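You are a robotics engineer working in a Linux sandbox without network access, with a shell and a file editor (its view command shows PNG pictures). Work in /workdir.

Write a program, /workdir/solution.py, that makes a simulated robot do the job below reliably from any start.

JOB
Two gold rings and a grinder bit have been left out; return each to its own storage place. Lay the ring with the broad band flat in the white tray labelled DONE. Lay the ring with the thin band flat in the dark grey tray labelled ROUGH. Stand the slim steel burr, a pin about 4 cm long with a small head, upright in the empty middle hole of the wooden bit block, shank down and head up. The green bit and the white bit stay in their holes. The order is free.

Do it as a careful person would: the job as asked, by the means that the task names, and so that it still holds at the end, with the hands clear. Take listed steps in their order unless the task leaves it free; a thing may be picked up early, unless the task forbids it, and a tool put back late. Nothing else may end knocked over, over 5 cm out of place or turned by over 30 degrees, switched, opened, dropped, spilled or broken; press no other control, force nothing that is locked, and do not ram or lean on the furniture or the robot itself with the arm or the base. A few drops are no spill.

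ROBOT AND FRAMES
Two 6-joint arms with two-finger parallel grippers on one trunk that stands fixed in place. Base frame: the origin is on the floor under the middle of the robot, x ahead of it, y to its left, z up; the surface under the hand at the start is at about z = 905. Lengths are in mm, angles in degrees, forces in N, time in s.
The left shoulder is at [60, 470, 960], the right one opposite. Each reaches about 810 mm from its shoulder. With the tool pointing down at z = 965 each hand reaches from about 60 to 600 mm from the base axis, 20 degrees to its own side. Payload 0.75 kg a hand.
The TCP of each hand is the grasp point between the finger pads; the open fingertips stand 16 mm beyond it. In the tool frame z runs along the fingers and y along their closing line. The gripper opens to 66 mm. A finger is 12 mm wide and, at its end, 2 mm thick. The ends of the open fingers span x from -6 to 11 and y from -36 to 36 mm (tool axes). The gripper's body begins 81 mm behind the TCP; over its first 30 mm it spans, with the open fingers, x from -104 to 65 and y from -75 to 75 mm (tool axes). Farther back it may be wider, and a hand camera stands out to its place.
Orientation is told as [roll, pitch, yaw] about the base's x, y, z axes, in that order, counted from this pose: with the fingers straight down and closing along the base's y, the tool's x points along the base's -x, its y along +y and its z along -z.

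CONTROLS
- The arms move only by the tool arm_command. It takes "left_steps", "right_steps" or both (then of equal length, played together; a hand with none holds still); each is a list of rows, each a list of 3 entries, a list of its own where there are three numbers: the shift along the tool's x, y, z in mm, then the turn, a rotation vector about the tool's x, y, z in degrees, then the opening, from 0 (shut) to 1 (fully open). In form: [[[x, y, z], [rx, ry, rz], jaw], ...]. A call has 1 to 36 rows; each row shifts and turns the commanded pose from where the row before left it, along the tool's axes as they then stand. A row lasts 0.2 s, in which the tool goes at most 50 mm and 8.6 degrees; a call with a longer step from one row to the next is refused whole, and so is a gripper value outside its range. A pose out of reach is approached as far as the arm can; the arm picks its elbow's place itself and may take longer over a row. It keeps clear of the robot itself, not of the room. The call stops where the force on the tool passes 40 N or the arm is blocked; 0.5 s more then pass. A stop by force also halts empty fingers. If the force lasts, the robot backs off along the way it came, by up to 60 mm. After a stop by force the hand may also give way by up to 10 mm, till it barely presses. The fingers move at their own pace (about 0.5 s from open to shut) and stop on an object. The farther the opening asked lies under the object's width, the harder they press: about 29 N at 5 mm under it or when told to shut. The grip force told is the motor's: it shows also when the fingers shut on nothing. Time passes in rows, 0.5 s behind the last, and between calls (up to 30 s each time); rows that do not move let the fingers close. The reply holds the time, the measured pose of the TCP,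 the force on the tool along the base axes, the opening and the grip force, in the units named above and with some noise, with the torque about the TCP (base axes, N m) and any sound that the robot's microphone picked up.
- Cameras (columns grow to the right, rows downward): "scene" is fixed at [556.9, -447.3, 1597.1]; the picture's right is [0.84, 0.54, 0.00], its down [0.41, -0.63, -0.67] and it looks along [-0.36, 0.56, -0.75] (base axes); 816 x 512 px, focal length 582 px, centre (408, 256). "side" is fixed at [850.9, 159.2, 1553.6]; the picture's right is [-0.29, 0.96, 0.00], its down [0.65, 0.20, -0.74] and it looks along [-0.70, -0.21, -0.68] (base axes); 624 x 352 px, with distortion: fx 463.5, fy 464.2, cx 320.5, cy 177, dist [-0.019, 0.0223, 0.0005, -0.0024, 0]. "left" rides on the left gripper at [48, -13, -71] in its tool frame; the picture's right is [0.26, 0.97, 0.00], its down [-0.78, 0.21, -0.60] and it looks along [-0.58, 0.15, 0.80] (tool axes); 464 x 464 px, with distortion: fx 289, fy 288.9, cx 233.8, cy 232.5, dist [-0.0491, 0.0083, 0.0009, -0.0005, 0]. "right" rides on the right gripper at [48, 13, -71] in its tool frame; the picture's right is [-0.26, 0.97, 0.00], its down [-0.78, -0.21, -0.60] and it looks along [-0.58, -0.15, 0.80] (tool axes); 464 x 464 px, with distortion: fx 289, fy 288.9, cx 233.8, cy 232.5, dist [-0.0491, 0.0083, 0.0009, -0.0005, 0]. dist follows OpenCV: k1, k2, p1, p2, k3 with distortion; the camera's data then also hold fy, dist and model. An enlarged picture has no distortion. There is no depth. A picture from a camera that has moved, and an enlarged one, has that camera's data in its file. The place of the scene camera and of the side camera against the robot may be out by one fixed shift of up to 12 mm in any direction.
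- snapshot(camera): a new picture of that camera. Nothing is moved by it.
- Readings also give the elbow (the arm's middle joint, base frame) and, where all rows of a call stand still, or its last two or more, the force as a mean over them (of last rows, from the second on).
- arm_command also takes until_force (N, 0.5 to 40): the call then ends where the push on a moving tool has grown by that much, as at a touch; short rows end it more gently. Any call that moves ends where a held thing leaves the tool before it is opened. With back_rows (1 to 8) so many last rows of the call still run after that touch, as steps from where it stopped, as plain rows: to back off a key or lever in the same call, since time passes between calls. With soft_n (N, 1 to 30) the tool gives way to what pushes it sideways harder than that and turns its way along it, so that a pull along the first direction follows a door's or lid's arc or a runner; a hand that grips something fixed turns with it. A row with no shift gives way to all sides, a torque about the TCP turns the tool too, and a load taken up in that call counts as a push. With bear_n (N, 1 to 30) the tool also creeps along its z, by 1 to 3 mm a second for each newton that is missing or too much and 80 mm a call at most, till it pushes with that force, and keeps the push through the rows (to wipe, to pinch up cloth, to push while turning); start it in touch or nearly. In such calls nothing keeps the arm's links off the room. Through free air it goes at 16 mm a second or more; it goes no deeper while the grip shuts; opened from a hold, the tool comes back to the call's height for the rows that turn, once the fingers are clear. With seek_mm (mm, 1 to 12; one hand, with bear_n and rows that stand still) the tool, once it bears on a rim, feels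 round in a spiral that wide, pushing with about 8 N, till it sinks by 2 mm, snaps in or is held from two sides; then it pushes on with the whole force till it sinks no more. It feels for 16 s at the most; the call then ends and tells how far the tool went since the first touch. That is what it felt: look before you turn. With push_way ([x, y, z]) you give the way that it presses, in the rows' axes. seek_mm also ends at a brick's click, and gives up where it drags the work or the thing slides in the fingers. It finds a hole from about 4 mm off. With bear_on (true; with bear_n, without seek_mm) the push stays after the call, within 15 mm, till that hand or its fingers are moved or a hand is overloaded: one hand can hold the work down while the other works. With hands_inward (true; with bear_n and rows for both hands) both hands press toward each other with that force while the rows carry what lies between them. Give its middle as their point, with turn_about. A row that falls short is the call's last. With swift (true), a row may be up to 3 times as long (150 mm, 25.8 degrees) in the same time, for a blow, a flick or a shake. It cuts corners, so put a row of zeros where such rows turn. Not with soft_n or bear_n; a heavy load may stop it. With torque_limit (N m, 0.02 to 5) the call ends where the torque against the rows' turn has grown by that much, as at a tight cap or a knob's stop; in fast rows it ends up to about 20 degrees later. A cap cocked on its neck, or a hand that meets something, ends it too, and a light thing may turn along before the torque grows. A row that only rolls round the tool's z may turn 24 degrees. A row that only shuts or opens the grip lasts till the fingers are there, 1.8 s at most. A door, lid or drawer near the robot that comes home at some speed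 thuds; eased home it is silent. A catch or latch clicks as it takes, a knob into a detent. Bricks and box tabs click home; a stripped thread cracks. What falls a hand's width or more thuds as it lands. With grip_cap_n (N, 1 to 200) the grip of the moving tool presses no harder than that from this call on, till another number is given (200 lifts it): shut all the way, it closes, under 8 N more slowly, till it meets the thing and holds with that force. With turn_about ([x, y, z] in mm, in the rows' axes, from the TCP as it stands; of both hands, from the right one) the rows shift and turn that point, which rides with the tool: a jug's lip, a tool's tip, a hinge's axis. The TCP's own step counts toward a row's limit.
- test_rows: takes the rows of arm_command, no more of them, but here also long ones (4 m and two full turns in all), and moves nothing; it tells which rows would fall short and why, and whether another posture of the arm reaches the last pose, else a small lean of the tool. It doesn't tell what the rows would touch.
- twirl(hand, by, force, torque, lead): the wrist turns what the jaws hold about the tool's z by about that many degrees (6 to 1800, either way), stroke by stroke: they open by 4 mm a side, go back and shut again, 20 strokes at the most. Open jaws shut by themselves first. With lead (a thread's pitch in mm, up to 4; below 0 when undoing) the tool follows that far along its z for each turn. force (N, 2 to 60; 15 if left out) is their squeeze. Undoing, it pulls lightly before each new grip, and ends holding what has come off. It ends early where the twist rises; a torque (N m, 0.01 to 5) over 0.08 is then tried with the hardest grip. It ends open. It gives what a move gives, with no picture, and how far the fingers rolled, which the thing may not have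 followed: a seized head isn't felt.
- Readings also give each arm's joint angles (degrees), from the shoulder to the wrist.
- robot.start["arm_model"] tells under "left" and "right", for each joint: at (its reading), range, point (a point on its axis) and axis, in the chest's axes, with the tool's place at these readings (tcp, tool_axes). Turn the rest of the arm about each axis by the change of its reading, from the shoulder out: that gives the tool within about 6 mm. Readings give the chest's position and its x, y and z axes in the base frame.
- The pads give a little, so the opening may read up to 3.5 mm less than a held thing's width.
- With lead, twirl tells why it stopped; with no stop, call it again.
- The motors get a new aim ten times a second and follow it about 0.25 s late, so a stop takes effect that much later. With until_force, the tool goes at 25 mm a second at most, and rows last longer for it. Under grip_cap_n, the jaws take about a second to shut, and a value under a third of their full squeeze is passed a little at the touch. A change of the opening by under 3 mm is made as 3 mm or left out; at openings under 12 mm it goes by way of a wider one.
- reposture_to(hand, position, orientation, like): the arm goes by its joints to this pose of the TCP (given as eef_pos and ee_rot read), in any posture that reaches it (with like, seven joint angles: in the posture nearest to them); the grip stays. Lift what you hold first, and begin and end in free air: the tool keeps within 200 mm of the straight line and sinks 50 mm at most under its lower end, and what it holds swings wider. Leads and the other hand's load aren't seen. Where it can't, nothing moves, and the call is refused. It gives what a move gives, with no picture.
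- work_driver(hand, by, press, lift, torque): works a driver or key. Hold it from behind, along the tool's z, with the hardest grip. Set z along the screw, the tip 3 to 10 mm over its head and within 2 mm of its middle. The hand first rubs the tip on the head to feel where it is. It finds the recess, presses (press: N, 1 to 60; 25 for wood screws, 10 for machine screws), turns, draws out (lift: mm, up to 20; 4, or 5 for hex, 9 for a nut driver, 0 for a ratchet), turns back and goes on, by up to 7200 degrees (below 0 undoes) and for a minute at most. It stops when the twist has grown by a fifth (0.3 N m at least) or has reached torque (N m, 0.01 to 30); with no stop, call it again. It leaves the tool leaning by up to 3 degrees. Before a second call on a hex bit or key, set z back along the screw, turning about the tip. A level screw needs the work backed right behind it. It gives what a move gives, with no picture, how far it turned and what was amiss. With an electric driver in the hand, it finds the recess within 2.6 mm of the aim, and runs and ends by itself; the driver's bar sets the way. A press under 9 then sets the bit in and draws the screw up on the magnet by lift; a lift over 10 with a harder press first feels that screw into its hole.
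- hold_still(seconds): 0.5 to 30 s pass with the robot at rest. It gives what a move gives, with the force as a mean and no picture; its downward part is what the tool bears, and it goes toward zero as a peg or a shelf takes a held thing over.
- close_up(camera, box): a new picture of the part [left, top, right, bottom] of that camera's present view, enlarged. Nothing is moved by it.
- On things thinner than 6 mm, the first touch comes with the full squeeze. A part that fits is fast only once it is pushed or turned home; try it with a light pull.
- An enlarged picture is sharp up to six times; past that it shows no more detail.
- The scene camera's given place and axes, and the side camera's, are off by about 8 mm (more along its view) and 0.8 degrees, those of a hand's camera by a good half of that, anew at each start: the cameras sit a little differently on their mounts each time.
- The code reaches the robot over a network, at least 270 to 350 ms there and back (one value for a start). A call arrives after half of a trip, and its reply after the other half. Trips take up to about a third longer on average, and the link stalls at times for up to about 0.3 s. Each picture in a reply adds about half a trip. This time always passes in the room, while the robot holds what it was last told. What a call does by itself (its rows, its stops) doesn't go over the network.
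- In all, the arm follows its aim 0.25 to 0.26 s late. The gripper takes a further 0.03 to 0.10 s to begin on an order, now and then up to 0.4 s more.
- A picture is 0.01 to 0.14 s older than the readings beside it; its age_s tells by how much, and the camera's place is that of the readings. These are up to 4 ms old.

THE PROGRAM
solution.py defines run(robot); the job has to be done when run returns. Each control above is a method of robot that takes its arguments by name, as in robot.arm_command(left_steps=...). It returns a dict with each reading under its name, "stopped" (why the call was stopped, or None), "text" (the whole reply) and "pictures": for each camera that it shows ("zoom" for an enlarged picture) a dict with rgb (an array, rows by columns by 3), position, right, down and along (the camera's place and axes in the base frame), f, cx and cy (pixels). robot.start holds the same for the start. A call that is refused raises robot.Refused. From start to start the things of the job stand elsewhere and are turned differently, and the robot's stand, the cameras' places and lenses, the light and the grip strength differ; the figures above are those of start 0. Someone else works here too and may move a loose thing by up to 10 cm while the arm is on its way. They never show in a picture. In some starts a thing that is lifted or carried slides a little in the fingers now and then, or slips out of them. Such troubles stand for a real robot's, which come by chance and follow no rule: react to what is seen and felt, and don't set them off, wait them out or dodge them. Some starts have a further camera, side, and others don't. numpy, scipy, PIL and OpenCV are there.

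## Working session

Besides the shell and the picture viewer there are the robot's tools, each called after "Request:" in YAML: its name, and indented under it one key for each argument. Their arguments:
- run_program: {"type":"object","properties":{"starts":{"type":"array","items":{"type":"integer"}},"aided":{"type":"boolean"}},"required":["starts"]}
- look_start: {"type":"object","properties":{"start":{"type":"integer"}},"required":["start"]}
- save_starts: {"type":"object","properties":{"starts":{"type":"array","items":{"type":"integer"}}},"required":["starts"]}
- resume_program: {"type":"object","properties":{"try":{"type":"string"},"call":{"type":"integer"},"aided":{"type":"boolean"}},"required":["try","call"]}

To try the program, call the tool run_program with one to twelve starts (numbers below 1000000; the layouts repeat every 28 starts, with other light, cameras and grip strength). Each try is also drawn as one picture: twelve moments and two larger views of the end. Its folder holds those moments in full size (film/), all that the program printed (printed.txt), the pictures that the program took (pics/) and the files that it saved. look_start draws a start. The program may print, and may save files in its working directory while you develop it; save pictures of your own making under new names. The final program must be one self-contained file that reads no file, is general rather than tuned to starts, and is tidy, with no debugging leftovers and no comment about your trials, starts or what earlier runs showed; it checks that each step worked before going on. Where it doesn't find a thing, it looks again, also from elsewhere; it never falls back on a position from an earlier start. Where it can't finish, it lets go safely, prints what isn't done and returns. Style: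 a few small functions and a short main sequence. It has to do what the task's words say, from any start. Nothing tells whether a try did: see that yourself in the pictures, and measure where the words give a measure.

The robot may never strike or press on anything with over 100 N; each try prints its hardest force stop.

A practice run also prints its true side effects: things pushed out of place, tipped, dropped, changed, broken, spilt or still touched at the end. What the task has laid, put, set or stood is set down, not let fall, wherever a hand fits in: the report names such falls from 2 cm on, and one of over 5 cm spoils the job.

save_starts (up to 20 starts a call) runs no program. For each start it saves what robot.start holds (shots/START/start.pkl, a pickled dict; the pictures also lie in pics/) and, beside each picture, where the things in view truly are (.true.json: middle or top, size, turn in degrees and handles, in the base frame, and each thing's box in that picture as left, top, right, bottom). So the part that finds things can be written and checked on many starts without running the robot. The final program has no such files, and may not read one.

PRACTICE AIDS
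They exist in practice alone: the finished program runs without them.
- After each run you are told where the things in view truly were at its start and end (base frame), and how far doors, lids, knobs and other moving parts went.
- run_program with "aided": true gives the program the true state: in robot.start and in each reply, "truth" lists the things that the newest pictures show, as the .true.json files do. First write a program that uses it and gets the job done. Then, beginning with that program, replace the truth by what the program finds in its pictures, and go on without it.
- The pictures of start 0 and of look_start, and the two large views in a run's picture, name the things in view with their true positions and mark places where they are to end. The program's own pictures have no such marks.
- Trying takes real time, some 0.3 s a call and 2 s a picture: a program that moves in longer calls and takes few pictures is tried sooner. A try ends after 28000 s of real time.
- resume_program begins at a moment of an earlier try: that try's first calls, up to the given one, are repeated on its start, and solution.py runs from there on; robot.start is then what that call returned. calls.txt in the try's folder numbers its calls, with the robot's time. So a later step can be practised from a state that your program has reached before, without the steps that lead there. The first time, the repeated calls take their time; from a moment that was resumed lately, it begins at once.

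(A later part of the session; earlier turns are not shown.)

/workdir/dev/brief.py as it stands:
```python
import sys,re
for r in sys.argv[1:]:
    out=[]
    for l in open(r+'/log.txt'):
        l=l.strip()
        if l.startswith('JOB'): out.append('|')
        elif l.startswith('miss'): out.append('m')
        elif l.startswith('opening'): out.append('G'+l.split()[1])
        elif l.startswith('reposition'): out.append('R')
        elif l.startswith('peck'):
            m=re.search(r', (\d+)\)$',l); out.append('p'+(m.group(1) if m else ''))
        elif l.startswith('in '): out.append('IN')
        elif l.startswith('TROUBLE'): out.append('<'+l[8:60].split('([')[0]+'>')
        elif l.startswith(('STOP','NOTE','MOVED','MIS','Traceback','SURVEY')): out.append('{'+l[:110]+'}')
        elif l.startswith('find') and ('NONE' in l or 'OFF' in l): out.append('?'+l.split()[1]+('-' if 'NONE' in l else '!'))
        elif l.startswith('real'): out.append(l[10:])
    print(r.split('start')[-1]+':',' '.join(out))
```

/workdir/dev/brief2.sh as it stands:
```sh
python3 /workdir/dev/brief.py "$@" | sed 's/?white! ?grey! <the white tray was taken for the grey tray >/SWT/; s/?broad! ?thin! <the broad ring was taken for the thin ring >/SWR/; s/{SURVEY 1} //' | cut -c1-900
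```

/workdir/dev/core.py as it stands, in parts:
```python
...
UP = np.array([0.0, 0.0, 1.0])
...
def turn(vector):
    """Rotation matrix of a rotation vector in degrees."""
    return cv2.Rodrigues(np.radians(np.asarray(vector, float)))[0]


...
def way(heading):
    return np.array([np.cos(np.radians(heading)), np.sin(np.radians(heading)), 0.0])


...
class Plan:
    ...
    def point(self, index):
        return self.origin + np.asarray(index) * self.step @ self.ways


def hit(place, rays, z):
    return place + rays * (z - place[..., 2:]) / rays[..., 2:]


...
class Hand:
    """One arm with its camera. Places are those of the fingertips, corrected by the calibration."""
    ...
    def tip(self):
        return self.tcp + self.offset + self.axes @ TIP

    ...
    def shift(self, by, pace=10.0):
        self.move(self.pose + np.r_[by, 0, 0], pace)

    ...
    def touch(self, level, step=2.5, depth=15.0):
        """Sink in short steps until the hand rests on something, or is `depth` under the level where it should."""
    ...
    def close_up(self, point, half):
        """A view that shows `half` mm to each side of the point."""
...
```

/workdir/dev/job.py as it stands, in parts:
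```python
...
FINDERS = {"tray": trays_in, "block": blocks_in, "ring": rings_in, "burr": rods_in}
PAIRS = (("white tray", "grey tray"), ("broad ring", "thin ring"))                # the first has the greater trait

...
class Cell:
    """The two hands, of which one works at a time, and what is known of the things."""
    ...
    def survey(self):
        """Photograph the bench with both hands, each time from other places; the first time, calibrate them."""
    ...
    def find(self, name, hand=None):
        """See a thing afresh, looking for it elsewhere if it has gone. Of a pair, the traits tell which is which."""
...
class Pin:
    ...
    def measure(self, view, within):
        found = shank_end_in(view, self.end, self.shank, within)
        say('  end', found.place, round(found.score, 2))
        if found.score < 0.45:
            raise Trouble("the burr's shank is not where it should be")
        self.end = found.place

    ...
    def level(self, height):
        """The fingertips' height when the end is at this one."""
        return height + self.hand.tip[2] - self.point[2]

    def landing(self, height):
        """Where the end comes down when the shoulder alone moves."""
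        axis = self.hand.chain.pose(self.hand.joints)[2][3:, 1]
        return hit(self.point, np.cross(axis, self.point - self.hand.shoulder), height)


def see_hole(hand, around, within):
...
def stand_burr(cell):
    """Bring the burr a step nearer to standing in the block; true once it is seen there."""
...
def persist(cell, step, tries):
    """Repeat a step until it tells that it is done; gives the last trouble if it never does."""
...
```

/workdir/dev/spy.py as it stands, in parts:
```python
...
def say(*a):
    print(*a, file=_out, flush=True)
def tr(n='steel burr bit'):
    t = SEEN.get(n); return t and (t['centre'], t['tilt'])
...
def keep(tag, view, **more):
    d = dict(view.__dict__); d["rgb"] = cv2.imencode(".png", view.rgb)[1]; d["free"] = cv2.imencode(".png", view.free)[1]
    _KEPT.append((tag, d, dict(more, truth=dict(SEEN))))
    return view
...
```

Request:
run_program:
  starts: [41,45,51,5004,70013,123456,314159,555555,808080,999001]
  aided: true

```text
start 41: the program ran to its end; ended at 805 s after 384 calls; force stops 0; side effects: none; picture: runs/022_start41/film.png
truly, at the start (base frame, mm): broad cast ring middle [323.0, 107.0, 908.0], turned 80.0 degrees; white ring tray top [394.0, 267.0, 908.0], turned 153.0 degrees; rough ring middle [272.0, -48.0, 907.0], turned 133.0 degrees; grey ring tray top [391.0, 2.0, 908.0], turned -85.0 degrees; steel burr bit middle [339.0, -100.0, 908.0], turned 90.0 degrees; bit block middle hole top [395.0, -288.0, 915.0], turned -41.0 degrees; green rubber point middle [372.0, -270.0, 936.0], turned -41.0 degrees; white felt bob middle [418.0, -308.0, 935.0], turned -41.0 degrees; wooden bit block middle [395.0, -288.0, 915.0], turned -41.0 degrees; grey ring tray middle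 [391.0, 2.0, 913.0], turned -85.0 degrees; white ring tray middle [394.0, 267.0, 913.0], turned 153.0 degrees; blow gun trigger middle [522.0, -213.0, 914.0], turned to -0.0 degrees (shut 0.0, open 14.0); blue blow gun middle [546.0, -185.0, 914.0], turned 90.0 degrees; wooden ring stick middle [518.0, 60.0, 916.0], turned 94.0 degrees; red rouge bar middle [600.0, -10.0, 916.0], turned 100.0 degrees; blue blow gun hose middle [618.0, -298.0, 910.0]
truly, at the end (base frame, mm): broad cast ring middle [391.0, 263.0, 912.0], turned 104.0 degrees; white ring tray top [392.0, 263.0, 908.0], turned 153.0 degrees; rough ring middle [386.0, -2.0, 911.0], turned 156.0 degrees; grey ring tray top [388.0, 0.0, 908.0], turned -85.0 degrees; steel burr bit middle [400.0, -290.0, 934.0], turned 7.0 degrees; bit block middle hole top [400.0, -288.0, 915.0], turned -39.0 degrees; green rubber point middle [377.0, -271.0, 935.0], turned -40.0 degrees; white felt bob middle [423.0, -307.0, 935.0], turned -39.0 degrees; wooden bit block middle [400.0, -288.0, 915.0], turned -39.0 degrees; white ring tray middle [392.0, 263.0, 913.0], turned 153.0 degrees; bench scale tare button middle [534.0, 525.0, 924.0], slid to -0.0 (shut 0.0, open 2.0); red air cock middle [558.0, -520.0, 967.0], turned to 90.0 degrees (shut 0.0, open 90.0); blow gun trigger middle [522.0, -213.0, 914.0], turned to -0.0 degrees (shut 0.0, open 14.0); blue blow gun middle [546.0, -185.0, 914.0], turned 90.0 degrees; blue blow gun hose middle [618.0, -298.0, 910.0]; yellow polishing cloth middle [602.0, 202.0, 906.0], its own corners [[690.0, 118.0, 906.0], [686.0, 285.0, 907.0], [519.0, 283.0, 908.0], [522.0, 117.0, 906.0]], 100% lying open
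truly, parts that move: blow gun trigger turns from 0 (shut) to 14 (open) degrees: -0 at the start, -0 to -0 on the way, -0 at the end; bench scale tare button slides from 0 (shut) to 2 (open) mm: -0 at the start, -0 to -0 on the way, -0 at the end; red air cock turns from 0 (shut) to 90 (open) degrees: 90 at the start, 90 to 90 on the way, 90 at the end; press ram slides from 0 (shut) to 42 (open) mm: 0 at the start, 0 to 0 on the way, 0 at the end

start 45: the program ran to its end; ended at 402 s after 175 calls; force stops 0; side effects: none; picture: runs/022_start45/film.png
truly, at the start (base frame, mm): broad cast ring middle [303.0, 95.0, 908.0], turned -120.0 degrees; white ring tray top [341.0, 275.0, 908.0], turned 176.0 degrees; rough ring middle [247.0, -1.0, 907.0], turned -111.0 degrees; grey ring tray top [418.0, 57.0, 908.0], turned -97.0 degrees; steel burr bit middle [339.0, -100.0, 908.0], turned 90.0 degrees; bit block middle hole top [412.0, -195.0, 915.0], turned 149.0 degrees; white felt bob middle [386.0, -179.0, 935.0], turned 149.0 degrees; white ring tray middle [341.0, 275.0, 913.0], turned 176.0 degrees; grey ring tray middle [418.0, 57.0, 913.0], turned -97.0 degrees; wooden bit block middle [412.0, -195.0, 915.0], turned 149.0 degrees; green rubber point middle [437.0, -209.0, 936.0], turned 149.0 degrees; wooden ring stick middle [518.0, 60.0, 916.0], turned 94.0 degrees; blow gun trigger middle [522.0, -213.0, 914.0], turned to -0.0 degrees (shut 0.0, open 14.0); yellow polishing cloth middle [602.0, 202.0, 906.0], its own corners [[690.0, 118.0, 906.0], [686.0, 285.0, 907.0], [519.0, 283.0, 908.0], [522.0, 117.0, 906.0]], 100% lying open; blue blow gun middle [546.0, -185.0, 914.0], turned 90.0 degrees; red rouge bar middle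 [600.0, -10.0, 916.0], turned 100.0 degrees
truly, at the end (base frame, mm): broad cast ring middle [339.0, 274.0, 912.0], turned -94.0 degrees; white ring tray top [340.0, 272.0, 908.0], turned 176.0 degrees; rough ring middle [401.0, 64.0, 911.0], turned -87.0 degrees; grey ring tray top [418.0, 55.0, 908.0], turned -96.0 degrees; steel burr bit middle [412.0, -195.0, 934.0], turned 118.0 degrees; bit block middle hole top [412.0, -196.0, 915.0], turned 149.0 degrees; white ring tray middle [340.0, 272.0, 913.0], turned 176.0 degrees; white felt bob middle [386.0, -180.0, 935.0], turned 149.0 degrees; green rubber point middle [437.0, -210.0, 936.0], turned 149.0 degrees; wooden bit block middle [412.0, -196.0, 915.0], turned 149.0 degrees; red air cock middle [558.0, -520.0, 967.0], turned to 90.0 degrees (shut 0.0, open 90.0); blow gun trigger middle [522.0, -213.0, 914.0], turned to -0.0 degrees (shut 0.0, open 14.0); blue blow gun middle [546.0, -185.0, 914.0], turned 90.0 degrees; grey ring tray middle [418.0, 55.0, 913.0], turned -96.0 degrees; blue blow gun hose middle [618.0, -298.0, 910.0]; yellow polishing cloth middle [602.0, 202.0, 906.0], its own corners [[690.0, 118.0, 906.0], [686.0, 285.0, 907.0], [519.0, 283.0, 908.0], [522.0, 117.0, 906.0]], 100% lying open
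truly, parts that move: blow gun trigger turns from 0 (shut) to 14 (open) degrees: -0 at the start, -0 to -0 on the way, -0 at the end; red air cock turns from 0 (shut) to 90 (open) degrees: 90 at the start, 90 to 90 on the way, 90 at the end; bench scale tare button slides from 0 (shut) to 2 (open) mm: -0 at the start, -0 to -0 on the way, -0 at the end

start 51: the program ran to its end; ended at 541 s after 253 calls; force stops 0; side effects: none; picture: runs/022_start51/film.png
truly, at the start (base frame, mm): broad cast ring middle [316.0, 227.0, 908.0], turned 122.0 degrees; white ring tray top [417.0, 336.0, 908.0], turned 5.0 degrees; rough ring middle [252.0, 54.0, 907.0], turned -12.0 degrees; grey ring tray top [399.0, 75.0, 908.0], turned 91.0 degrees; steel burr bit middle [339.0, -50.0, 908.0], turned 90.0 degrees; bit block middle hole top [430.0, -209.0, 915.0], turned 87.0 degrees; grey ring tray middle [399.0, 75.0, 913.0], turned 91.0 degrees; white felt bob middle [432.0, -179.0, 935.0], turned 87.0 degrees; white ring tray middle [417.0, 336.0, 913.0], turned 5.0 degrees; green rubber point middle [429.0, -238.0, 936.0], turned 87.0 degrees; wooden bit block middle [430.0, -209.0, 915.0], turned 87.0 degrees; wooden ring stick middle [518.0, 110.0, 916.0], turned 94.0 degrees; blow gun trigger middle [522.0, -163.0, 914.0], turned to -0.0 degrees (shut 0.0, open 14.0); blue blow gun middle [546.0, -135.0, 914.0], turned 90.0 degrees; yellow polishing cloth middle [602.0, 252.0, 906.0], its own corners [[690.0, 168.0, 906.0], [686.0, 335.0, 907.0], [519.0, 333.0, 908.0], [522.0, 167.0, 906.0]], 100% lying open; red rouge bar middle [600.0, 40.0, 916.0], turned 100.0 degrees
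truly, at the end (base frame, mm): broad cast ring middle [403.0, 347.0, 912.0], turned 147.0 degrees; white ring tray top [419.0, 340.0, 908.0], turned 5.0 degrees; rough ring middle [377.0, 80.0, 911.0], turned -5.0 degrees; grey ring tray top [396.0, 71.0, 908.0], turned 91.0 degrees; steel burr bit middle [430.0, -208.0, 934.0], turned 149.0 degrees; bit block middle hole top [429.0, -209.0, 915.0], turned 87.0 degrees; white ring tray middle [419.0, 340.0, 913.0], turned 5.0 degrees; green rubber point middle [428.0, -238.0, 936.0], turned 87.0 degrees; wooden bit block middle [429.0, -209.0, 915.0], turned 87.0 degrees; white felt bob middle [431.0, -179.0, 935.0], turned 87.0 degrees; red air cock middle [558.0, -470.0, 967.0], turned to 90.0 degrees (shut 0.0, open 90.0); blow gun trigger middle [522.0, -163.0, 914.0], turned to -0.0 degrees (shut 0.0, open 14.0); grey ring tray middle [396.0, 71.0, 913.0], turned 91.0 degrees; blue blow gun middle [546.0, -135.0, 914.0], turned 90.0 degrees; yellow polishing cloth middle [602.0, 252.0, 906.0], its own corners [[690.0, 168.0, 906.0], [686.0, 335.0, 907.0], [519.0, 333.0, 908.0], [522.0, 167.0, 906.0]], 100% lying open; vice jaw middle [232.0, -770.0, 975.0], slid to -0.0 (shut 0.0, open 80.0)
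truly, parts that move: blow gun trigger turns from 0 (shut) to 14 (open) degrees: -0 at the start, -0 to -0 on the way, -0 at the end; vice jaw slides from 0 (shut) to 80 (open) mm: -0 at the start, -0 to -0 on the way, -0 at the end; press ram slides from 0 (shut) to 42 (open) mm: 0 at the start, 0 to 0 on the way, 0 at the end; red air cock turns from 0 (shut) to 90 (open) degrees: 90 at the start, 90 to 90 on the way, 90 at the end; cotton polishing mop turns from 0 (shut) to 360 (open) degrees: 0 at the start, 0 to 0 on the way, 0 at the end; bench scale tare button slides from 0 (shut) to 2 (open) mm: -0 at the start, -0 to -0 on the way, -0 at the end

start 5004: the program ran to its end; ended at 566 s after 257 calls; force stops 0; side effects: none; picture: runs/022_start5004/film.png
truly, at the start (base frame, mm): broad cast ring middle [313.0, 169.0, 908.0], turned 75.0 degrees; white ring tray top [425.0, 340.0, 908.0], turned -58.0 degrees; rough ring middle [330.0, 21.0, 907.0], turned 22.0 degrees; grey ring tray top [461.0, 84.0, 908.0], turned 0.0 degrees; steel burr bit middle [389.0, -50.0, 908.0], turned 90.0 degrees; bit block middle hole top [408.0, -138.0, 915.0], turned 118.0 degrees; white felt bob middle [394.0, -112.0, 935.0], turned 118.0 degrees; green rubber point middle [423.0, -163.0, 936.0], turned 118.0 degrees; wooden bit block middle [408.0, -138.0, 915.0], turned 118.0 degrees; grey ring tray middle [461.0, 84.0, 913.0], turned 0.0 degrees; white ring tray middle [425.0, 340.0, 913.0], turned -58.0 degrees; wooden ring stick middle [568.0, 110.0, 916.0], turned 94.0 degrees; blow gun trigger middle [572.0, -163.0, 914.0], turned to -0.0 degrees (shut 0.0, open 14.0); blue blow gun middle [596.0, -135.0, 914.0], turned 90.0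 degrees; yellow polishing cloth middle [652.0, 252.0, 906.0], its own corners [[740.0, 168.0, 906.0], [736.0, 335.0, 907.0], [569.0, 333.0, 908.0], [572.0, 167.0, 906.0]], 100% lying open; red rouge bar middle [650.0, 40.0, 916.0], turned 100.0 degrees
truly, at the end (base frame, mm): broad cast ring middle [424.0, 344.0, 912.0], turned 101.0 degrees; white ring tray top [425.0, 341.0, 908.0], turned -58.0 degrees; rough ring middle [458.0, 84.0, 911.0], turned 38.0 degrees; grey ring tray top [457.0, 81.0, 908.0], turned 0.0 degrees; steel burr bit middle [411.0, -138.0, 934.0], turned 58.0 degrees; bit block middle hole top [409.0, -138.0, 915.0], turned 118.0 degrees; white ring tray middle [425.0, 341.0, 913.0], turned -58.0 degrees; green rubber point middle [423.0, -162.0, 935.0], turned 118.0 degrees; wooden bit block middle [409.0, -138.0, 915.0], turned 118.0 degrees; white felt bob middle [395.0, -111.0, 935.0], turned 118.0 degrees; red air cock middle [608.0, -470.0, 967.0], turned to 90.0 degrees (shut 0.0, open 90.0); grey ring tray middle [457.0, 81.0, 913.0], turned 0.0 degrees; bench scale tare button middle [584.0, 575.0, 924.0], slid to -0.0 (shut 0.0, open 2.0); blow gun trigger middle [572.0, -163.0, 914.0], turned to -0.0 degrees (shut 0.0, open 14.0); blue blow gun middle [596.0, -135.0, 914.0], turned 90.0 degrees
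truly, parts that move: blow gun trigger turns from 0 (shut) to 14 (open) degrees: -0 at the start, -0 to -0 on the way, -0 at the end; bench scale tare button slides from 0 (shut) to 2 (open) mm: -0 at the start, -0 to -0 on the way, -0 at the end; red air cock turns from 0 (shut) to 90 (open) degrees: 90 at the start, 90 to 90 on the way, 90 at the end; press ram slides from 0 (shut) to 42 (open) mm: 0 at the start, 0 to 0 on the way, 0 at the end

start 70013: the program ran to its end; ended at 567 s after 265 calls; force stops 0; side effects: none; picture: runs/022_start70013/film.png
truly, at the start (base frame, mm): broad cast ring middle [323.0, 107.0, 908.0], turned 80.0 degrees; white ring tray top [394.0, 267.0, 908.0], turned 153.0 degrees; rough ring middle [272.0, -48.0, 907.0], turned 133.0 degrees; grey ring tray top [391.0, 2.0, 908.0], turned -85.0 degrees; steel burr bit middle [339.0, -100.0, 908.0], turned 90.0 degrees; bit block middle hole top [395.0, -288.0, 915.0], turned -41.0 degrees; grey ring tray middle [391.0, 2.0, 913.0], turned -85.0 degrees; green rubber point middle [373.0, -270.0, 936.0], turned -41.0 degrees; white ring tray middle [394.0, 267.0, 913.0], turned 153.0 degrees; wooden bit block middle [395.0, -288.0, 915.0], turned -41.0 degrees; white felt bob middle [418.0, -307.0, 935.0], turned -41.0 degrees; wooden ring stick middle [518.0, 60.0, 916.0], turned 94.0 degrees; blow gun trigger middle [522.0, -213.0, 914.0], turned to -0.0 degrees (shut 0.0, open 14.0); blue blow gun middle [546.0, -185.0, 914.0], turned 90.0 degrees; red rouge bar middle [600.0, -10.0, 916.0], turned 100.0 degrees; yellow polishing cloth middle [602.0, 203.0, 906.0], its own corners [[690.0, 118.0, 906.0], [686.0, 286.0, 907.0], [519.0, 284.0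, 908.0], [522.0, 117.0, 906.0]], 100% lying open
truly, at the end (base frame, mm): broad cast ring middle [390.0, 265.0, 912.0], turned 103.0 degrees; white ring tray top [392.0, 263.0, 908.0], turned 153.0 degrees; rough ring middle [386.0, -1.0, 911.0], turned 155.0 degrees; grey ring tray top [389.0, 0.0, 908.0], turned -85.0 degrees; steel burr bit middle [394.0, -291.0, 934.0], turned 127.0 degrees; bit block middle hole top [394.0, -289.0, 915.0], turned -41.0 degrees; green rubber point middle [371.0, -271.0, 936.0], turned -41.0 degrees; white felt bob middle [417.0, -309.0, 935.0], turned -41.0 degrees; wooden bit block middle [394.0, -289.0, 915.0], turned -41.0 degrees; white ring tray middle [392.0, 263.0, 913.0], turned 153.0 degrees; bench scale tare button middle [534.0, 525.0, 924.0], slid to -0.0 (shut 0.0, open 2.0); red air cock middle [558.0, -520.0, 967.0], turned to 90.0 degrees (shut 0.0, open 90.0); blow gun trigger middle [522.0, -213.0, 914.0], turned to -0.0 degrees (shut 0.0, open 14.0); blue blow gun middle [546.0, -185.0, 914.0], turned 90.0 degrees; blue blow gun hose middle [618.0, -298.0, 910.0]; yellow polishing cloth middle [602.0, 203.0, 906.0], its own corners [[690.0, 118.0, 906.0], [686.0, 286.0, 907.0], [519.0, 284.0, 908.0], [522.0, 117.0, 906.0]], 100% lying open
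truly, parts that move: blow gun trigger turns from 0 (shut) to 14 (open) degrees: -0 at the start, -0 to -0 on the way, -0 at the end; red air cock turns from 0 (shut) to 90 (open) degrees: 90 at the start, 90 to 90 on the way, 90 at the end; bench scale tare button slides from 0 (shut) to 2 (open) mm: -0 at the start, -0 to -0 on the way, -0 at the end; press ram slides from 0 (shut) to 42 (open) mm: 0 at the start, 0 to 0 on the way, 0 at the end

start 123456: the program ran to its end; ended at 559 s after 259 calls; force stops 0; side effects: none; picture: runs/022_start123456/film.png
truly, at the start (base frame, mm): broad cast ring middle [348.0, 95.0, 908.0], turned -103.0 degrees; white ring tray top [352.0, 249.0, 908.0], turned 132.0 degrees; rough ring middle [336.0, -53.0, 907.0], turned -91.0 degrees; grey ring tray top [432.0, 7.0, 908.0], turned 2.0 degrees; steel burr bit middle [389.0, -100.0, 908.0], turned 90.0 degrees; bit block middle hole top [366.0, -191.0, 915.0], turned 107.0 degrees; white felt bob middle [357.0, -162.0, 935.0], turned 107.0 degrees; green rubber point middle [375.0, -218.0, 936.0], turned 107.0 degrees; wooden bit block middle [366.0, -191.0, 915.0], turned 107.0 degrees; white ring tray middle [352.0, 249.0, 913.0], turned 132.0 degrees; grey ring tray middle [432.0, 7.0, 913.0], turned 2.0 degrees; wooden ring stick middle [568.0, 60.0, 916.0], turned 94.0 degrees; blow gun trigger middle [572.0, -213.0, 914.0], turned to -0.0 degrees (shut 0.0, open 14.0); blue blow gun middle [596.0, -185.0, 914.0], turned 90.0 degrees; red rouge bar middle [650.0, -10.0, 916.0], turned 100.0 degrees; yellow polishing cloth middle [652.0, 203.0, 906.0], its own corners [[740.0, 118.0, 906.0], [736.0, 286.0, 907.0], [569.0, 284.0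, 908.0], [572.0, 117.0, 906.0]], 100% lying open
truly, at the end (base frame, mm): broad cast ring middle [353.0, 256.0, 912.0], turned -94.0 degrees; white ring tray top [355.0, 253.0, 908.0], turned 132.0 degrees; rough ring middle [434.0, 11.0, 911.0], turned -110.0 degrees; grey ring tray top [434.0, 11.0, 908.0], turned 2.0 degrees; steel burr bit middle [366.0, -190.0, 934.0], turned 116.0 degrees; bit block middle hole top [366.0, -192.0, 915.0], turned 107.0 degrees; white ring tray middle [355.0, 253.0, 913.0], turned 132.0 degrees; green rubber point middle [375.0, -219.0, 936.0], turned 107.0 degrees; wooden bit block middle [366.0, -192.0, 915.0], turned 107.0 degrees; white felt bob middle [357.0, -163.0, 935.0], turned 107.0 degrees; red air cock middle [608.0, -520.0, 967.0], turned to 90.0 degrees (shut 0.0, open 90.0); bench scale tare button middle [584.0, 525.0, 924.0], slid to -0.0 (shut 0.0, open 2.0); blow gun trigger middle [572.0, -213.0, 914.0], turned to -0.0 degrees (shut 0.0, open 14.0); blue blow gun middle [596.0, -185.0, 914.0], turned 90.0 degrees; grey ring tray middle [434.0, 11.0, 913.0], turned 2.0 degrees
truly, parts that move: blow gun trigger turns from 0 (shut) to 14 (open) degrees: -0 at the start, -0 to -0 on the way, -0 at the end; red air cock turns from 0 (shut) to 90 (open) degrees: 90 at the start, 90 to 90 on the way, 90 at the end; bench scale tare button slides from 0 (shut) to 2 (open) mm: -0 at the start, -0 to -0 on the way, -0 at the end

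start 314159: the program ran to its end; ended at 467 s after 221 calls; force stops 0; side effects: none; picture: runs/022_start314159/film.png
truly, at the start (base frame, mm): broad cast ring middle [297.0, 163.0, 908.0], turned -171.0 degrees; white ring tray top [394.0, 271.0, 908.0], turned 40.0 degrees; rough ring middle [386.0, 124.0, 907.0], turned 98.0 degrees; grey ring tray top [411.0, -16.0, 908.0], turned -177.0 degrees; steel burr bit middle [339.0, -100.0, 908.0], turned 90.0 degrees; bit block middle hole top [376.0, -265.0, 915.0], turned -28.0 degrees; grey ring tray middle [411.0, -16.0, 913.0], turned -177.0 degrees; green rubber point middle [350.0, -252.0, 936.0], turned -28.0 degrees; white ring tray middle [394.0, 271.0, 913.0], turned 40.0 degrees; wooden bit block middle [376.0, -265.0, 915.0], turned -28.0 degrees; white felt bob middle [402.0, -279.0, 935.0], turned -28.0 degrees; wooden ring stick middle [518.0, 60.0, 916.0], turned 94.0 degrees; blow gun trigger middle [522.0, -213.0, 914.0], turned to -0.0 degrees (shut 0.0, open 14.0); blue blow gun middle [546.0, -185.0, 914.0], turned 90.0 degrees; red rouge bar middle [600.0, -10.0, 916.0], turned 100.0 degrees; yellow polishing cloth middle [602.0, 202.0, 906.0], its own corners [[690.0, 118.0, 906.0], [686.0, 285.0, 907.0], [519.0, 283.0, 908.0], [522.0, 117.0, 906.0]], 100% lying open
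truly, at the end (base frame, mm): broad cast ring middle [386.0, 268.0, 912.0], turned -167.0 degrees; white ring tray top [392.0, 267.0, 908.0], turned 40.0 degrees; rough ring middle [411.0, -15.0, 911.0], turned 83.0 degrees; grey ring tray top [411.0, -16.0, 908.0], turned -177.0 degrees; steel burr bit middle [376.0, -264.0, 934.0], turned 126.0 degrees; bit block middle hole top [375.0, -265.0, 915.0], turned -28.0 degrees; green rubber point middle [349.0, -252.0, 936.0], turned -28.0 degrees; white felt bob middle [401.0, -279.0, 935.0], turned -28.0 degrees; wooden bit block middle [375.0, -265.0, 915.0], turned -28.0 degrees; white ring tray middle [392.0, 267.0, 913.0], turned 40.0 degrees; red air cock middle [558.0, -520.0, 967.0], turned to 90.0 degrees (shut 0.0, open 90.0); bench scale tare button middle [534.0, 525.0, 924.0], slid to -0.0 (shut 0.0, open 2.0); blow gun trigger middle [522.0, -213.0, 914.0], turned to -0.0 degrees (shut 0.0, open 14.0); blue blow gun middle [546.0, -185.0, 914.0], turned 90.0 degrees; blue blow gun hose middle [618.0, -298.0, 910.0]; yellow polishing cloth middle [602.0, 202.0, 906.0], its own corners [[690.0, 118.0, 906.0], [686.0, 285.0, 907.0], [519.0, 283.0, 908.0], [522.0, 117.0, 906.0]], 100% lying open
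truly, parts that move: blow gun trigger turns from 0 (shut) to 14 (open) degrees: -0 at the start, -0 to -0 on the way, -0 at the end; red air cock turns from 0 (shut) to 90 (open) degrees: 90 at the start, 90 to 90 on the way, 90 at the end; bench scale tare button slides from 0 (shut) to 2 (open) mm: -0 at the start, -0 to -0 on the way, -0 at the end; press ram slides from 0 (shut) to 42 (open) mm: 0 at the start, 0 to 0 on the way, 0 at the end

start 555555: the program ran to its end; ended at 1109 s after 539 calls; force stops 0; side effects: none; picture: runs/022_start555555/film.png
truly, at the start (base frame, mm): broad cast ring middle [274.0, 124.0, 908.0], turned -82.0 degrees; white ring tray top [403.0, 293.0, 908.0], turned 138.0 degrees; rough ring middle [364.0, -15.0, 907.0], turned -164.0 degrees; grey ring tray top [440.0, 0.0, 908.0], turned 90.0 degrees; steel burr bit middle [339.0, -100.0, 908.0], turned 90.0 degrees; bit block middle hole top [314.0, -254.0, 915.0], turned 33.0 degrees; white felt bob middle [339.0, -238.0, 935.0], turned 33.0 degrees; green rubber point middle [290.0, -271.0, 936.0], turned 33.0 degrees; wooden bit block middle [314.0, -254.0, 915.0], turned 33.0 degrees; grey ring tray middle [440.0, 0.0, 913.0], turned 90.0 degrees; white ring tray middle [403.0, 293.0, 913.0], turned 138.0 degrees; wooden ring stick middle [518.0, 60.0, 916.0], turned 94.0 degrees; blow gun trigger middle [522.0, -213.0, 914.0], turned to -0.0 degrees (shut 0.0, open 14.0); blue blow gun middle [546.0, -185.0, 914.0], turned 90.0 degrees; red rouge bar middle [600.0, -10.0, 916.0], turned 100.0 degrees; yellow polishing cloth middle [602.0, 202.0, 906.0], its own corners [[690.0, 118.0, 906.0], [686.0, 285.0, 907.0], [519.0, 283.0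, 908.0], [522.0, 117.0, 906.0]], 100% lying open
truly, at the end (base frame, mm): broad cast ring middle [401.0, 295.0, 912.0], turned -50.0 degrees; white ring tray top [402.0, 294.0, 908.0], turned 138.0 degrees; rough ring middle [437.0, -3.0, 911.0], turned 174.0 degrees; grey ring tray top [436.0, -1.0, 908.0], turned 90.0 degrees; steel burr bit middle [322.0, -246.0, 934.0], turned 136.0 degrees; bit block middle hole top [321.0, -246.0, 915.0], turned 34.0 degrees; green rubber point middle [298.0, -263.0, 935.0], turned 32.0 degrees; white felt bob middle [345.0, -229.0, 935.0], turned 34.0 degrees; wooden bit block middle [321.0, -246.0, 915.0], turned 34.0 degrees; white ring tray middle [402.0, 294.0, 913.0], turned 138.0 degrees; bench scale tare button middle [534.0, 525.0, 924.0], slid to -0.0 (shut 0.0, open 2.0); red air cock middle [558.0, -520.0, 967.0], turned to 90.0 degrees (shut 0.0, open 90.0); blow gun trigger middle [522.0, -213.0, 914.0], turned to -0.0 degrees (shut 0.0, open 14.0); blue blow gun middle [546.0, -185.0, 914.0], turned 90.0 degrees; blue blow gun hose middle [618.0, -298.0, 910.0]; yellow polishing cloth middle [602.0, 202.0, 906.0], its own corners [[690.0, 118.0, 906.0], [686.0, 285.0, 907.0], [519.0, 283.0, 908.0], [522.0, 117.0, 906.0]], 100% lying open
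truly, parts that move: blow gun trigger turns from 0 (shut) to 14 (open) degrees: -0 at the start, -0 to -0 on the way, -0 at the end; red air cock turns from 0 (shut) to 90 (open) degrees: 90 at the start, 90 to 90 on the way, 90 at the end; bench scale tare button slides from 0 (shut) to 2 (open) mm: -0 at the start, -0 to -0 on the way, -0 at the end; press ram slides from 0 (shut) to 42 (open) mm: 0 at the start, 0 to 0 on the way, 0 at the end

start 808080: the program ran to its end; ended at 508 s after 232 calls; force stops 0; side effects: none; picture: runs/022_start808080/film.png
truly, at the start (base frame, mm): broad cast ring middle [262.0, 132.0, 908.0], turned 68.0 degrees; white ring tray top [378.0, 236.0, 908.0], turned -33.0 degrees; rough ring middle [304.0, 18.0, 907.0], turned -85.0 degrees; grey ring tray top [414.0, 20.0, 908.0], turned -82.0 degrees; steel burr bit middle [339.0, -100.0, 908.0], turned 90.0 degrees; bit block middle hole top [443.0, -192.0, 915.0], turned -136.0 degrees; white felt bob middle [421.0, -212.0, 935.0], turned -136.0 degrees; green rubber point middle [463.0, -171.0, 936.0], turned -136.0 degrees; white ring tray middle [378.0, 236.0, 913.0], turned -33.0 degrees; wooden bit block middle [443.0, -192.0, 915.0], turned -136.0 degrees; grey ring tray middle [414.0, 20.0, 913.0], turned -82.0 degrees; blow gun trigger middle [522.0, -213.0, 914.0], turned to -0.0 degrees (shut 0.0, open 14.0); wooden ring stick middle [518.0, 60.0, 916.0], turned 94.0 degrees; blue blow gun middle [546.0, -185.0, 914.0], turned 90.0 degrees; red rouge bar middle [600.0, -10.0, 916.0], turned 100.0 degrees; yellow polishing cloth middle [602.0, 203.0, 906.0], its own corners [[690.0, 118.0, 906.0], [686.0, 286.0, 907.0], [519.0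, 284.0, 908.0], [522.0, 117.0, 906.0]], 100% lying open
truly, at the end (base frame, mm): broad cast ring middle [378.0, 243.0, 912.0], turned 99.0 degrees; white ring tray top [380.0, 239.0, 908.0], turned -33.0 degrees; rough ring middle [411.0, 34.0, 911.0], turned -76.0 degrees; grey ring tray top [414.0, 20.0, 908.0], turned -82.0 degrees; steel burr bit middle [444.0, -193.0, 934.0], turned 6.0 degrees; bit block middle hole top [443.0, -192.0, 915.0], turned -136.0 degrees; white ring tray middle [380.0, 239.0, 913.0], turned -33.0 degrees; white felt bob middle [421.0, -213.0, 935.0], turned -136.0 degrees; wooden bit block middle [443.0, -192.0, 915.0], turned -136.0 degrees; green rubber point middle [463.0, -172.0, 936.0], turned -136.0 degrees; red air cock middle [558.0, -520.0, 967.0], turned to 90.0 degrees (shut 0.0, open 90.0); blow gun trigger middle [522.0, -213.0, 914.0], turned to -0.0 degrees (shut 0.0, open 14.0); blue blow gun middle [546.0, -185.0, 914.0], turned 90.0 degrees; blue blow gun hose middle [618.0, -298.0, 910.0]; yellow polishing cloth middle [602.0, 203.0, 906.0], its own corners [[690.0, 118.0, 906.0], [686.0, 286.0, 907.0], [519.0, 284.0, 908.0], [522.0, 117.0, 906.0]], 100% lying open; grey ring tray middle [414.0, 20.0, 913.0], turned -82.0 degrees
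truly, parts that move: blow gun trigger turns from 0 (shut) to 14 (open) degrees: -0 at the start, -0 to -0 on the way, -0 at the end; red air cock turns from 0 (shut) to 90 (open) degrees: 90 at the start, 90 to 90 on the way, 90 at the end; bench scale tare button slides from 0 (shut) to 2 (open) mm: -0 at the start, -0 to -0 on the way, -0 at the end

start 999001: the program ran to its end; ended at 397 s after 177 calls; force stops 0; side effects: none; picture: runs/022_start999001/film.png
truly, at the start (base frame, mm): broad cast ring middle [303.0, 95.0, 908.0], turned -120.0 degrees; white ring tray top [341.0, 275.0, 908.0], turned 176.0 degrees; rough ring middle [247.0, -1.0, 907.0], turned -111.0 degrees; grey ring tray top [418.0, 57.0, 908.0], turned -97.0 degrees; steel burr bit middle [339.0, -100.0, 908.0], turned 90.0 degrees; bit block middle hole top [412.0, -195.0, 915.0], turned 149.0 degrees; white felt bob middle [386.0, -179.0, 935.0], turned 149.0 degrees; wooden bit block middle [412.0, -195.0, 915.0], turned 149.0 degrees; white ring tray middle [341.0, 275.0, 913.0], turned 176.0 degrees; green rubber point middle [437.0, -209.0, 936.0], turned 149.0 degrees; grey ring tray middle [418.0, 57.0, 913.0], turned -97.0 degrees; blow gun trigger middle [522.0, -213.0, 914.0], turned to -0.0 degrees (shut 0.0, open 14.0); wooden ring stick middle [518.0, 60.0, 916.0], turned 94.0 degrees; blue blow gun middle [546.0, -185.0, 914.0], turned 90.0 degrees; yellow polishing cloth middle [602.0, 202.0, 906.0], its own corners [[690.0, 118.0, 906.0], [686.0, 285.0, 907.0], [519.0, 283.0, 908.0], [522.0, 117.0, 906.0]], 100% lying open; red rouge bar middle [600.0, -10.0, 916.0], turned 100.0 degrees
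truly, at the end (base frame, mm): broad cast ring middle [340.0, 276.0, 912.0], turned -94.0 degrees; white ring tray top [341.0, 274.0, 908.0], turned 176.0 degrees; rough ring middle [418.0, 58.0, 911.0], turned -87.0 degrees; grey ring tray top [418.0, 57.0, 908.0], turned -97.0 degrees; steel burr bit middle [412.0, -195.0, 934.0], turned 84.0 degrees; bit block middle hole top [413.0, -195.0, 915.0], turned 149.0 degrees; white ring tray middle [341.0, 274.0, 913.0], turned 176.0 degrees; white felt bob middle [387.0, -179.0, 935.0], turned 149.0 degrees; green rubber point middle [438.0, -209.0, 935.0], turned 149.0 degrees; wooden bit block middle [413.0, -195.0, 915.0], turned 149.0 degrees; red air cock middle [558.0, -520.0, 967.0], turned to 90.0 degrees (shut 0.0, open 90.0); blow gun trigger middle [522.0, -213.0, 914.0], turned to -0.0 degrees (shut 0.0, open 14.0); blue blow gun middle [546.0, -185.0, 914.0], turned 90.0 degrees; grey ring tray middle [418.0, 57.0, 913.0], turned -97.0 degrees; blue blow gun hose middle [618.0, -298.0, 910.0]; yellow polishing cloth middle [602.0, 202.0, 906.0], its own corners [[690.0, 118.0, 906.0], [686.0, 285.0, 907.0], [519.0, 283.0, 908.0], [522.0, 117.0, 906.0]], 100% lying open
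truly, parts that move: blow gun trigger turns from 0 (shut) to 14 (open) degrees: -0 at the start, -0 to -0 on the way, -0 at the end; red air cock turns from 0 (shut) to 90 (open) degrees: 90 at the start, 90 to 90 on the way, 90 at the end; bench scale tare button slides from 0 (shut) to 2 (open) mm: -0 at the start, -0 to -0 on the way, -0 at the end
```

```bash
cd /workdir; cp -r dev dev_022 2>/dev/null; cp solution.py out/sol_022.py; dev/brief2.sh runs/022*; grep -h 'green\| hole ' runs/022_start{41,555555}/log.txt | cut -c1-70 | head -0; grep -v 'rods\|burrs' runs/022_start555555/log.txt | sed -n '/ heading/,/ in /p' | grep 'heading\|green\|hole\|end \|triang\|peck\|TROUBLE' | cut -c1-100 | head -80
```

```text
123456: SWT SWR | m m G19.6 | m G19.6 | R m G1.6 m m G1.6 p2 p2 p3 IN | | | 923 cpu 84
314159: SWT | m m G18.6 | m m G18.6 | m m m m m G1.9 p4 IN | | | 805 cpu 77
41: SWT | m G18.7 | m G19.4 | R m G1.8 m G2.2 p25 IN ?burr- {SURVEY 2} ?burr- ?burr- R m m G1.8 ?burr- {SURVEY 3} m m G1.8 p3 p3 IN | | | 1322 cpu 114
45: SWT | m G19.9 | m G19.3 | m G2.0 p4 IN | | | 736 cpu 75
5004: | m G19.7 | m G20.2 | R m m m G1.6 m m m G1.9 p2 p2 IN | | | 917 cpu 81
51: SWR | m G19.4 | m m G18.7 | R m m G1.9 m m m m G1.4 p9 IN | | | 897 cpu 77
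555555: SWT SWR | m G19.8 | m G18.7 | m G1.8 p2 p5 p8 p13 p38 IN ?burr- {SURVEY 2} R m m G1.5 m m G1.8 p2 p1 p2 p1 p2 p1 p2 p9 IN R m G1.8 m G1.8 p4 p6 p7 IN | | | 1841 cpu 105
70013: SWT SWR | m m G18.6 | m G19.7 | R m m G1.7 m m G2.0 p4 p4 IN | | | 934 cpu 78
808080: SWT SWR | m m G18.8 | m G19.8 | R m m G1.7 m m m G1.3 p3 IN | | | 847 cpu 74
999001: SWT | m G19.6 | m G19.0 | m G1.7 p3 IN | | | 748 cpu 70
  heading 123.41722548007962 ahead 40.42981979416455 block 213.41722548007965
   green 0.32 [ 1.69  1.46 -2.54]
  hole [ 311.34 -252.54  923.21] 0.89
  hole [ 310.77 -251.67  923.21] 0.89
  end [9.31 0.09 9.51] 0.93
  triang [ 312.18 -254.54  924.97] touch [ 305.92 -256.78  924.  ]
  hole [ 311.92 -252.6   924.  ] 0.9
  peck 0.3 [ 0.73 -0.77 -0.26] ([314.0, -251.0, 944.0], 2)
  hole [ 311.8  -252.5   923.87] 0.92
  end [9.53 0.09 9.72] 1.14
  peck 0.9 [ 2.84 -1.62 -0.67] ([313.0, -249.0, 944.0], 5)
  hole [ 311.04 -250.76  923.53] 0.82
  end [ 9.52 -0.25  9.65] 0.94
  peck -0.3 [ 1.2  -1.22 -0.35] ([313.0, -249.0, 944.0], 8)
  hole [ 311.87 -250.55  923.36] 0.83
  end [ 9.48 -0.32  9.6 ] 1.12
  peck 0.3 [ 1.83  0.01 -0.75] ([312.0, -248.0, 944.0], 13)
  hole [ 311.79 -249.81  922.98] 0.78
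  end [ 9.34 -0.59  9.41] 0.97
  peck 1.4 [ 6.06 -2.32 -6.29] ([311.0, -241.0, 940.0], 38)
  heading 122.83161473274234 ahead 40.41733675912772 block 212.8316147327423
   green 0.32 [ 2.67  2.34 -3.5 ]
  hole [ 312.77 -250.63  922.53] 0.88
  hole [ 312.52 -249.77  922.53] 0.91
  end [ 9.87 -0.25  9.9 ] 0.98
  triang [ 313.81 -252.66  924.26] touch [ 307.31 -253.37  923.23]
  hole [ 312.63 -248.69  923.23] 0.86
  peck 0.3 [ 1.98 -0.53  0.06] ([315.0, -248.0, 944.0], 2)
  hole [ 312.86 -248.96  923.26] 0.89
  end [ 9.85 -0.29  9.88] 1.08
  peck 0.9 [ 1.75 -0.4   0.11] ([315.0, -248.0, 944.0], 1)
  hole [ 313.18 -248.03  923.31] 0.9
  end [ 9.9  -0.33  9.91] 1.06
  peck -0.3 [ 0.8  -1.04  0.17] ([316.0, -248.0, 944.0], 2)
  hole [ 313.16 -246.79  923.4 ] 0.88
  end [ 9.85 -0.24  9.88] 1.12
  peck 0.3 [ 0.89 -0.93 -0.3 ] ([316.0, -246.0, 944.0], 1)
  hole [ 313.05 -245.39  923.25] 0.84
  end [ 9.87 -0.26  9.9 ] 1.17
  peck 1.4 [ 2.66 -2.42 -0.33] ([316.0, -243.0, 944.0], 2)
  hole [ 313.18 -244.71  923.08] 0.81
  end [ 9.82 -0.3   9.85] 1.2
  peck 0.6 [ 1.7  -0.44 -0.06] ([315.0, -244.0, 944.0], 1)
  hole [ 313.05 -244.41  923.05] 0.86
  end [ 9.84 -0.31  9.86] 1.18
  peck -0.8 [ 1.36 -1.63 -0.05] ([316.0, -243.0, 944.0], 2)
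  hole [ 313.48 -243.74  923.03] 0.85
  end [ 9.81 -0.35  9.83] 1.18
  peck 0.0 [ 2.86 -2.31 -6.49] ([317.0, -241.0, 944.0], 9)
  heading 124.76870381832121 ahead 40.325780639366926 block 214.76870381832123
   green 0.31 [ 2.17  2.17 -4.04]
  hole [ 317.48 -247.08  922.28] 0.89
  hole [ 316.87 -246.11  922.28] 0.91
  end [11.68 -0.38 12.61] 0.97
  triang [ 319.06 -250.13  925.15] touch [ 312.94 -251.17  922.92]
  hole [ 317.61 -245.97  922.92] 0.91
  peck 0.3 [ 2.09 -1.36 -0.24] ([320.0, -244.0, 944.0], 4)
  hole [ 317.51 -244.67  922.8 ] 0.92
  end [11.87 -0.4  12.79] 1.03
  peck 0.9 [ 2.82 -2.01 -0.35] ([320.0, -242.0, 944.0], 6)
  hole [ 317.66 -243.62  922.62] 0.93
  end [11.89 -0.5  12.79] 1.15
  peck -0.3 [ 0.18  0.47 -7.37] ([320.0, -244.0, 937.0], 7)
```

```bash
cd /workdir; cat > dev/exp_peck.py <<'E'

_nod = Hand.nod
_TR = []
def nod(self, height):
    _nod(self, height); _TR.append(self.tip.copy())
Hand.nod = nod
def peck(hand, pin, hole, heading):
    R = turn(heading * UP)
    v = keep('gauge', hand.close_up(pin.point, 12), pin=pin.point, end=pin.end, shank=pin.shank, hole=hole, heading=heading)
    for k, beyond in enumerate((0.3, 0.3, 0.3, 0.3, 0.3, 0.3, 0.3)):
        hand.nod(pin.level(hole[2] + 6.0))
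        hole, view = see_hole(hand, hole, 5.0)
        if np.linalg.norm(pin.point - hole) < 9:
            pin.measure(view, (1.5, 1.5))
        for n in range(8):
            miss = pin.landing(hole[2]) - hole - beyond * way(heading)
            if np.linalg.norm(miss) < 0.45:
                break
            hand.shift((hole[2] + 6.0 - pin.point[2]) * UP - miss, 3.0)
        keep('aimed', hand.close_up(hole + 3 * UP, 9), pin=pin.point, end=pin.end, shank=pin.shank, hole=hole, heading=heading, landing=pin.landing(hole[2]))
        say('  AIM', n, (pin.point - hole) @ R, (pin.landing(hole[2]) - hole) @ R)
        _TR.clear()
        hand.touch(pin.level(hole[2]), 2.0, 4.0)
        off = pin.point - hand.tip
        say('  TRACE', ' '.join(str(((t + off - hole) @ R).round(1)) for t in _TR))
        keep('contact', hand.close_up(hole + 3 * UP, 9), pin=pin.point, end=pin.end, shank=pin.shank, hole=hole, heading=heading)
        say('  peck', beyond, (pin.point - hole) @ R, tr())
        if pin.point[2] > hole[2] - 2:
            hole = hit(view.place, hole - view.place, (hole[2] + pin.point[2]) / 2)
    raise SystemExit
def _run(robot):
    cell = Cell(robot)
    cell.survey()
    for name in ("grey tray", "white tray", "block", "burr"):
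        persist(cell, lambda: cell.find(name), 1)
    try: persist(cell, lambda: stand_burr(cell), 3)
    except SystemExit: pass
E
cat dev/core.py dev/see.py dev/job.py dev/spy.py dev/exp_peck.py > solution.py
```

```text
(no output)
```

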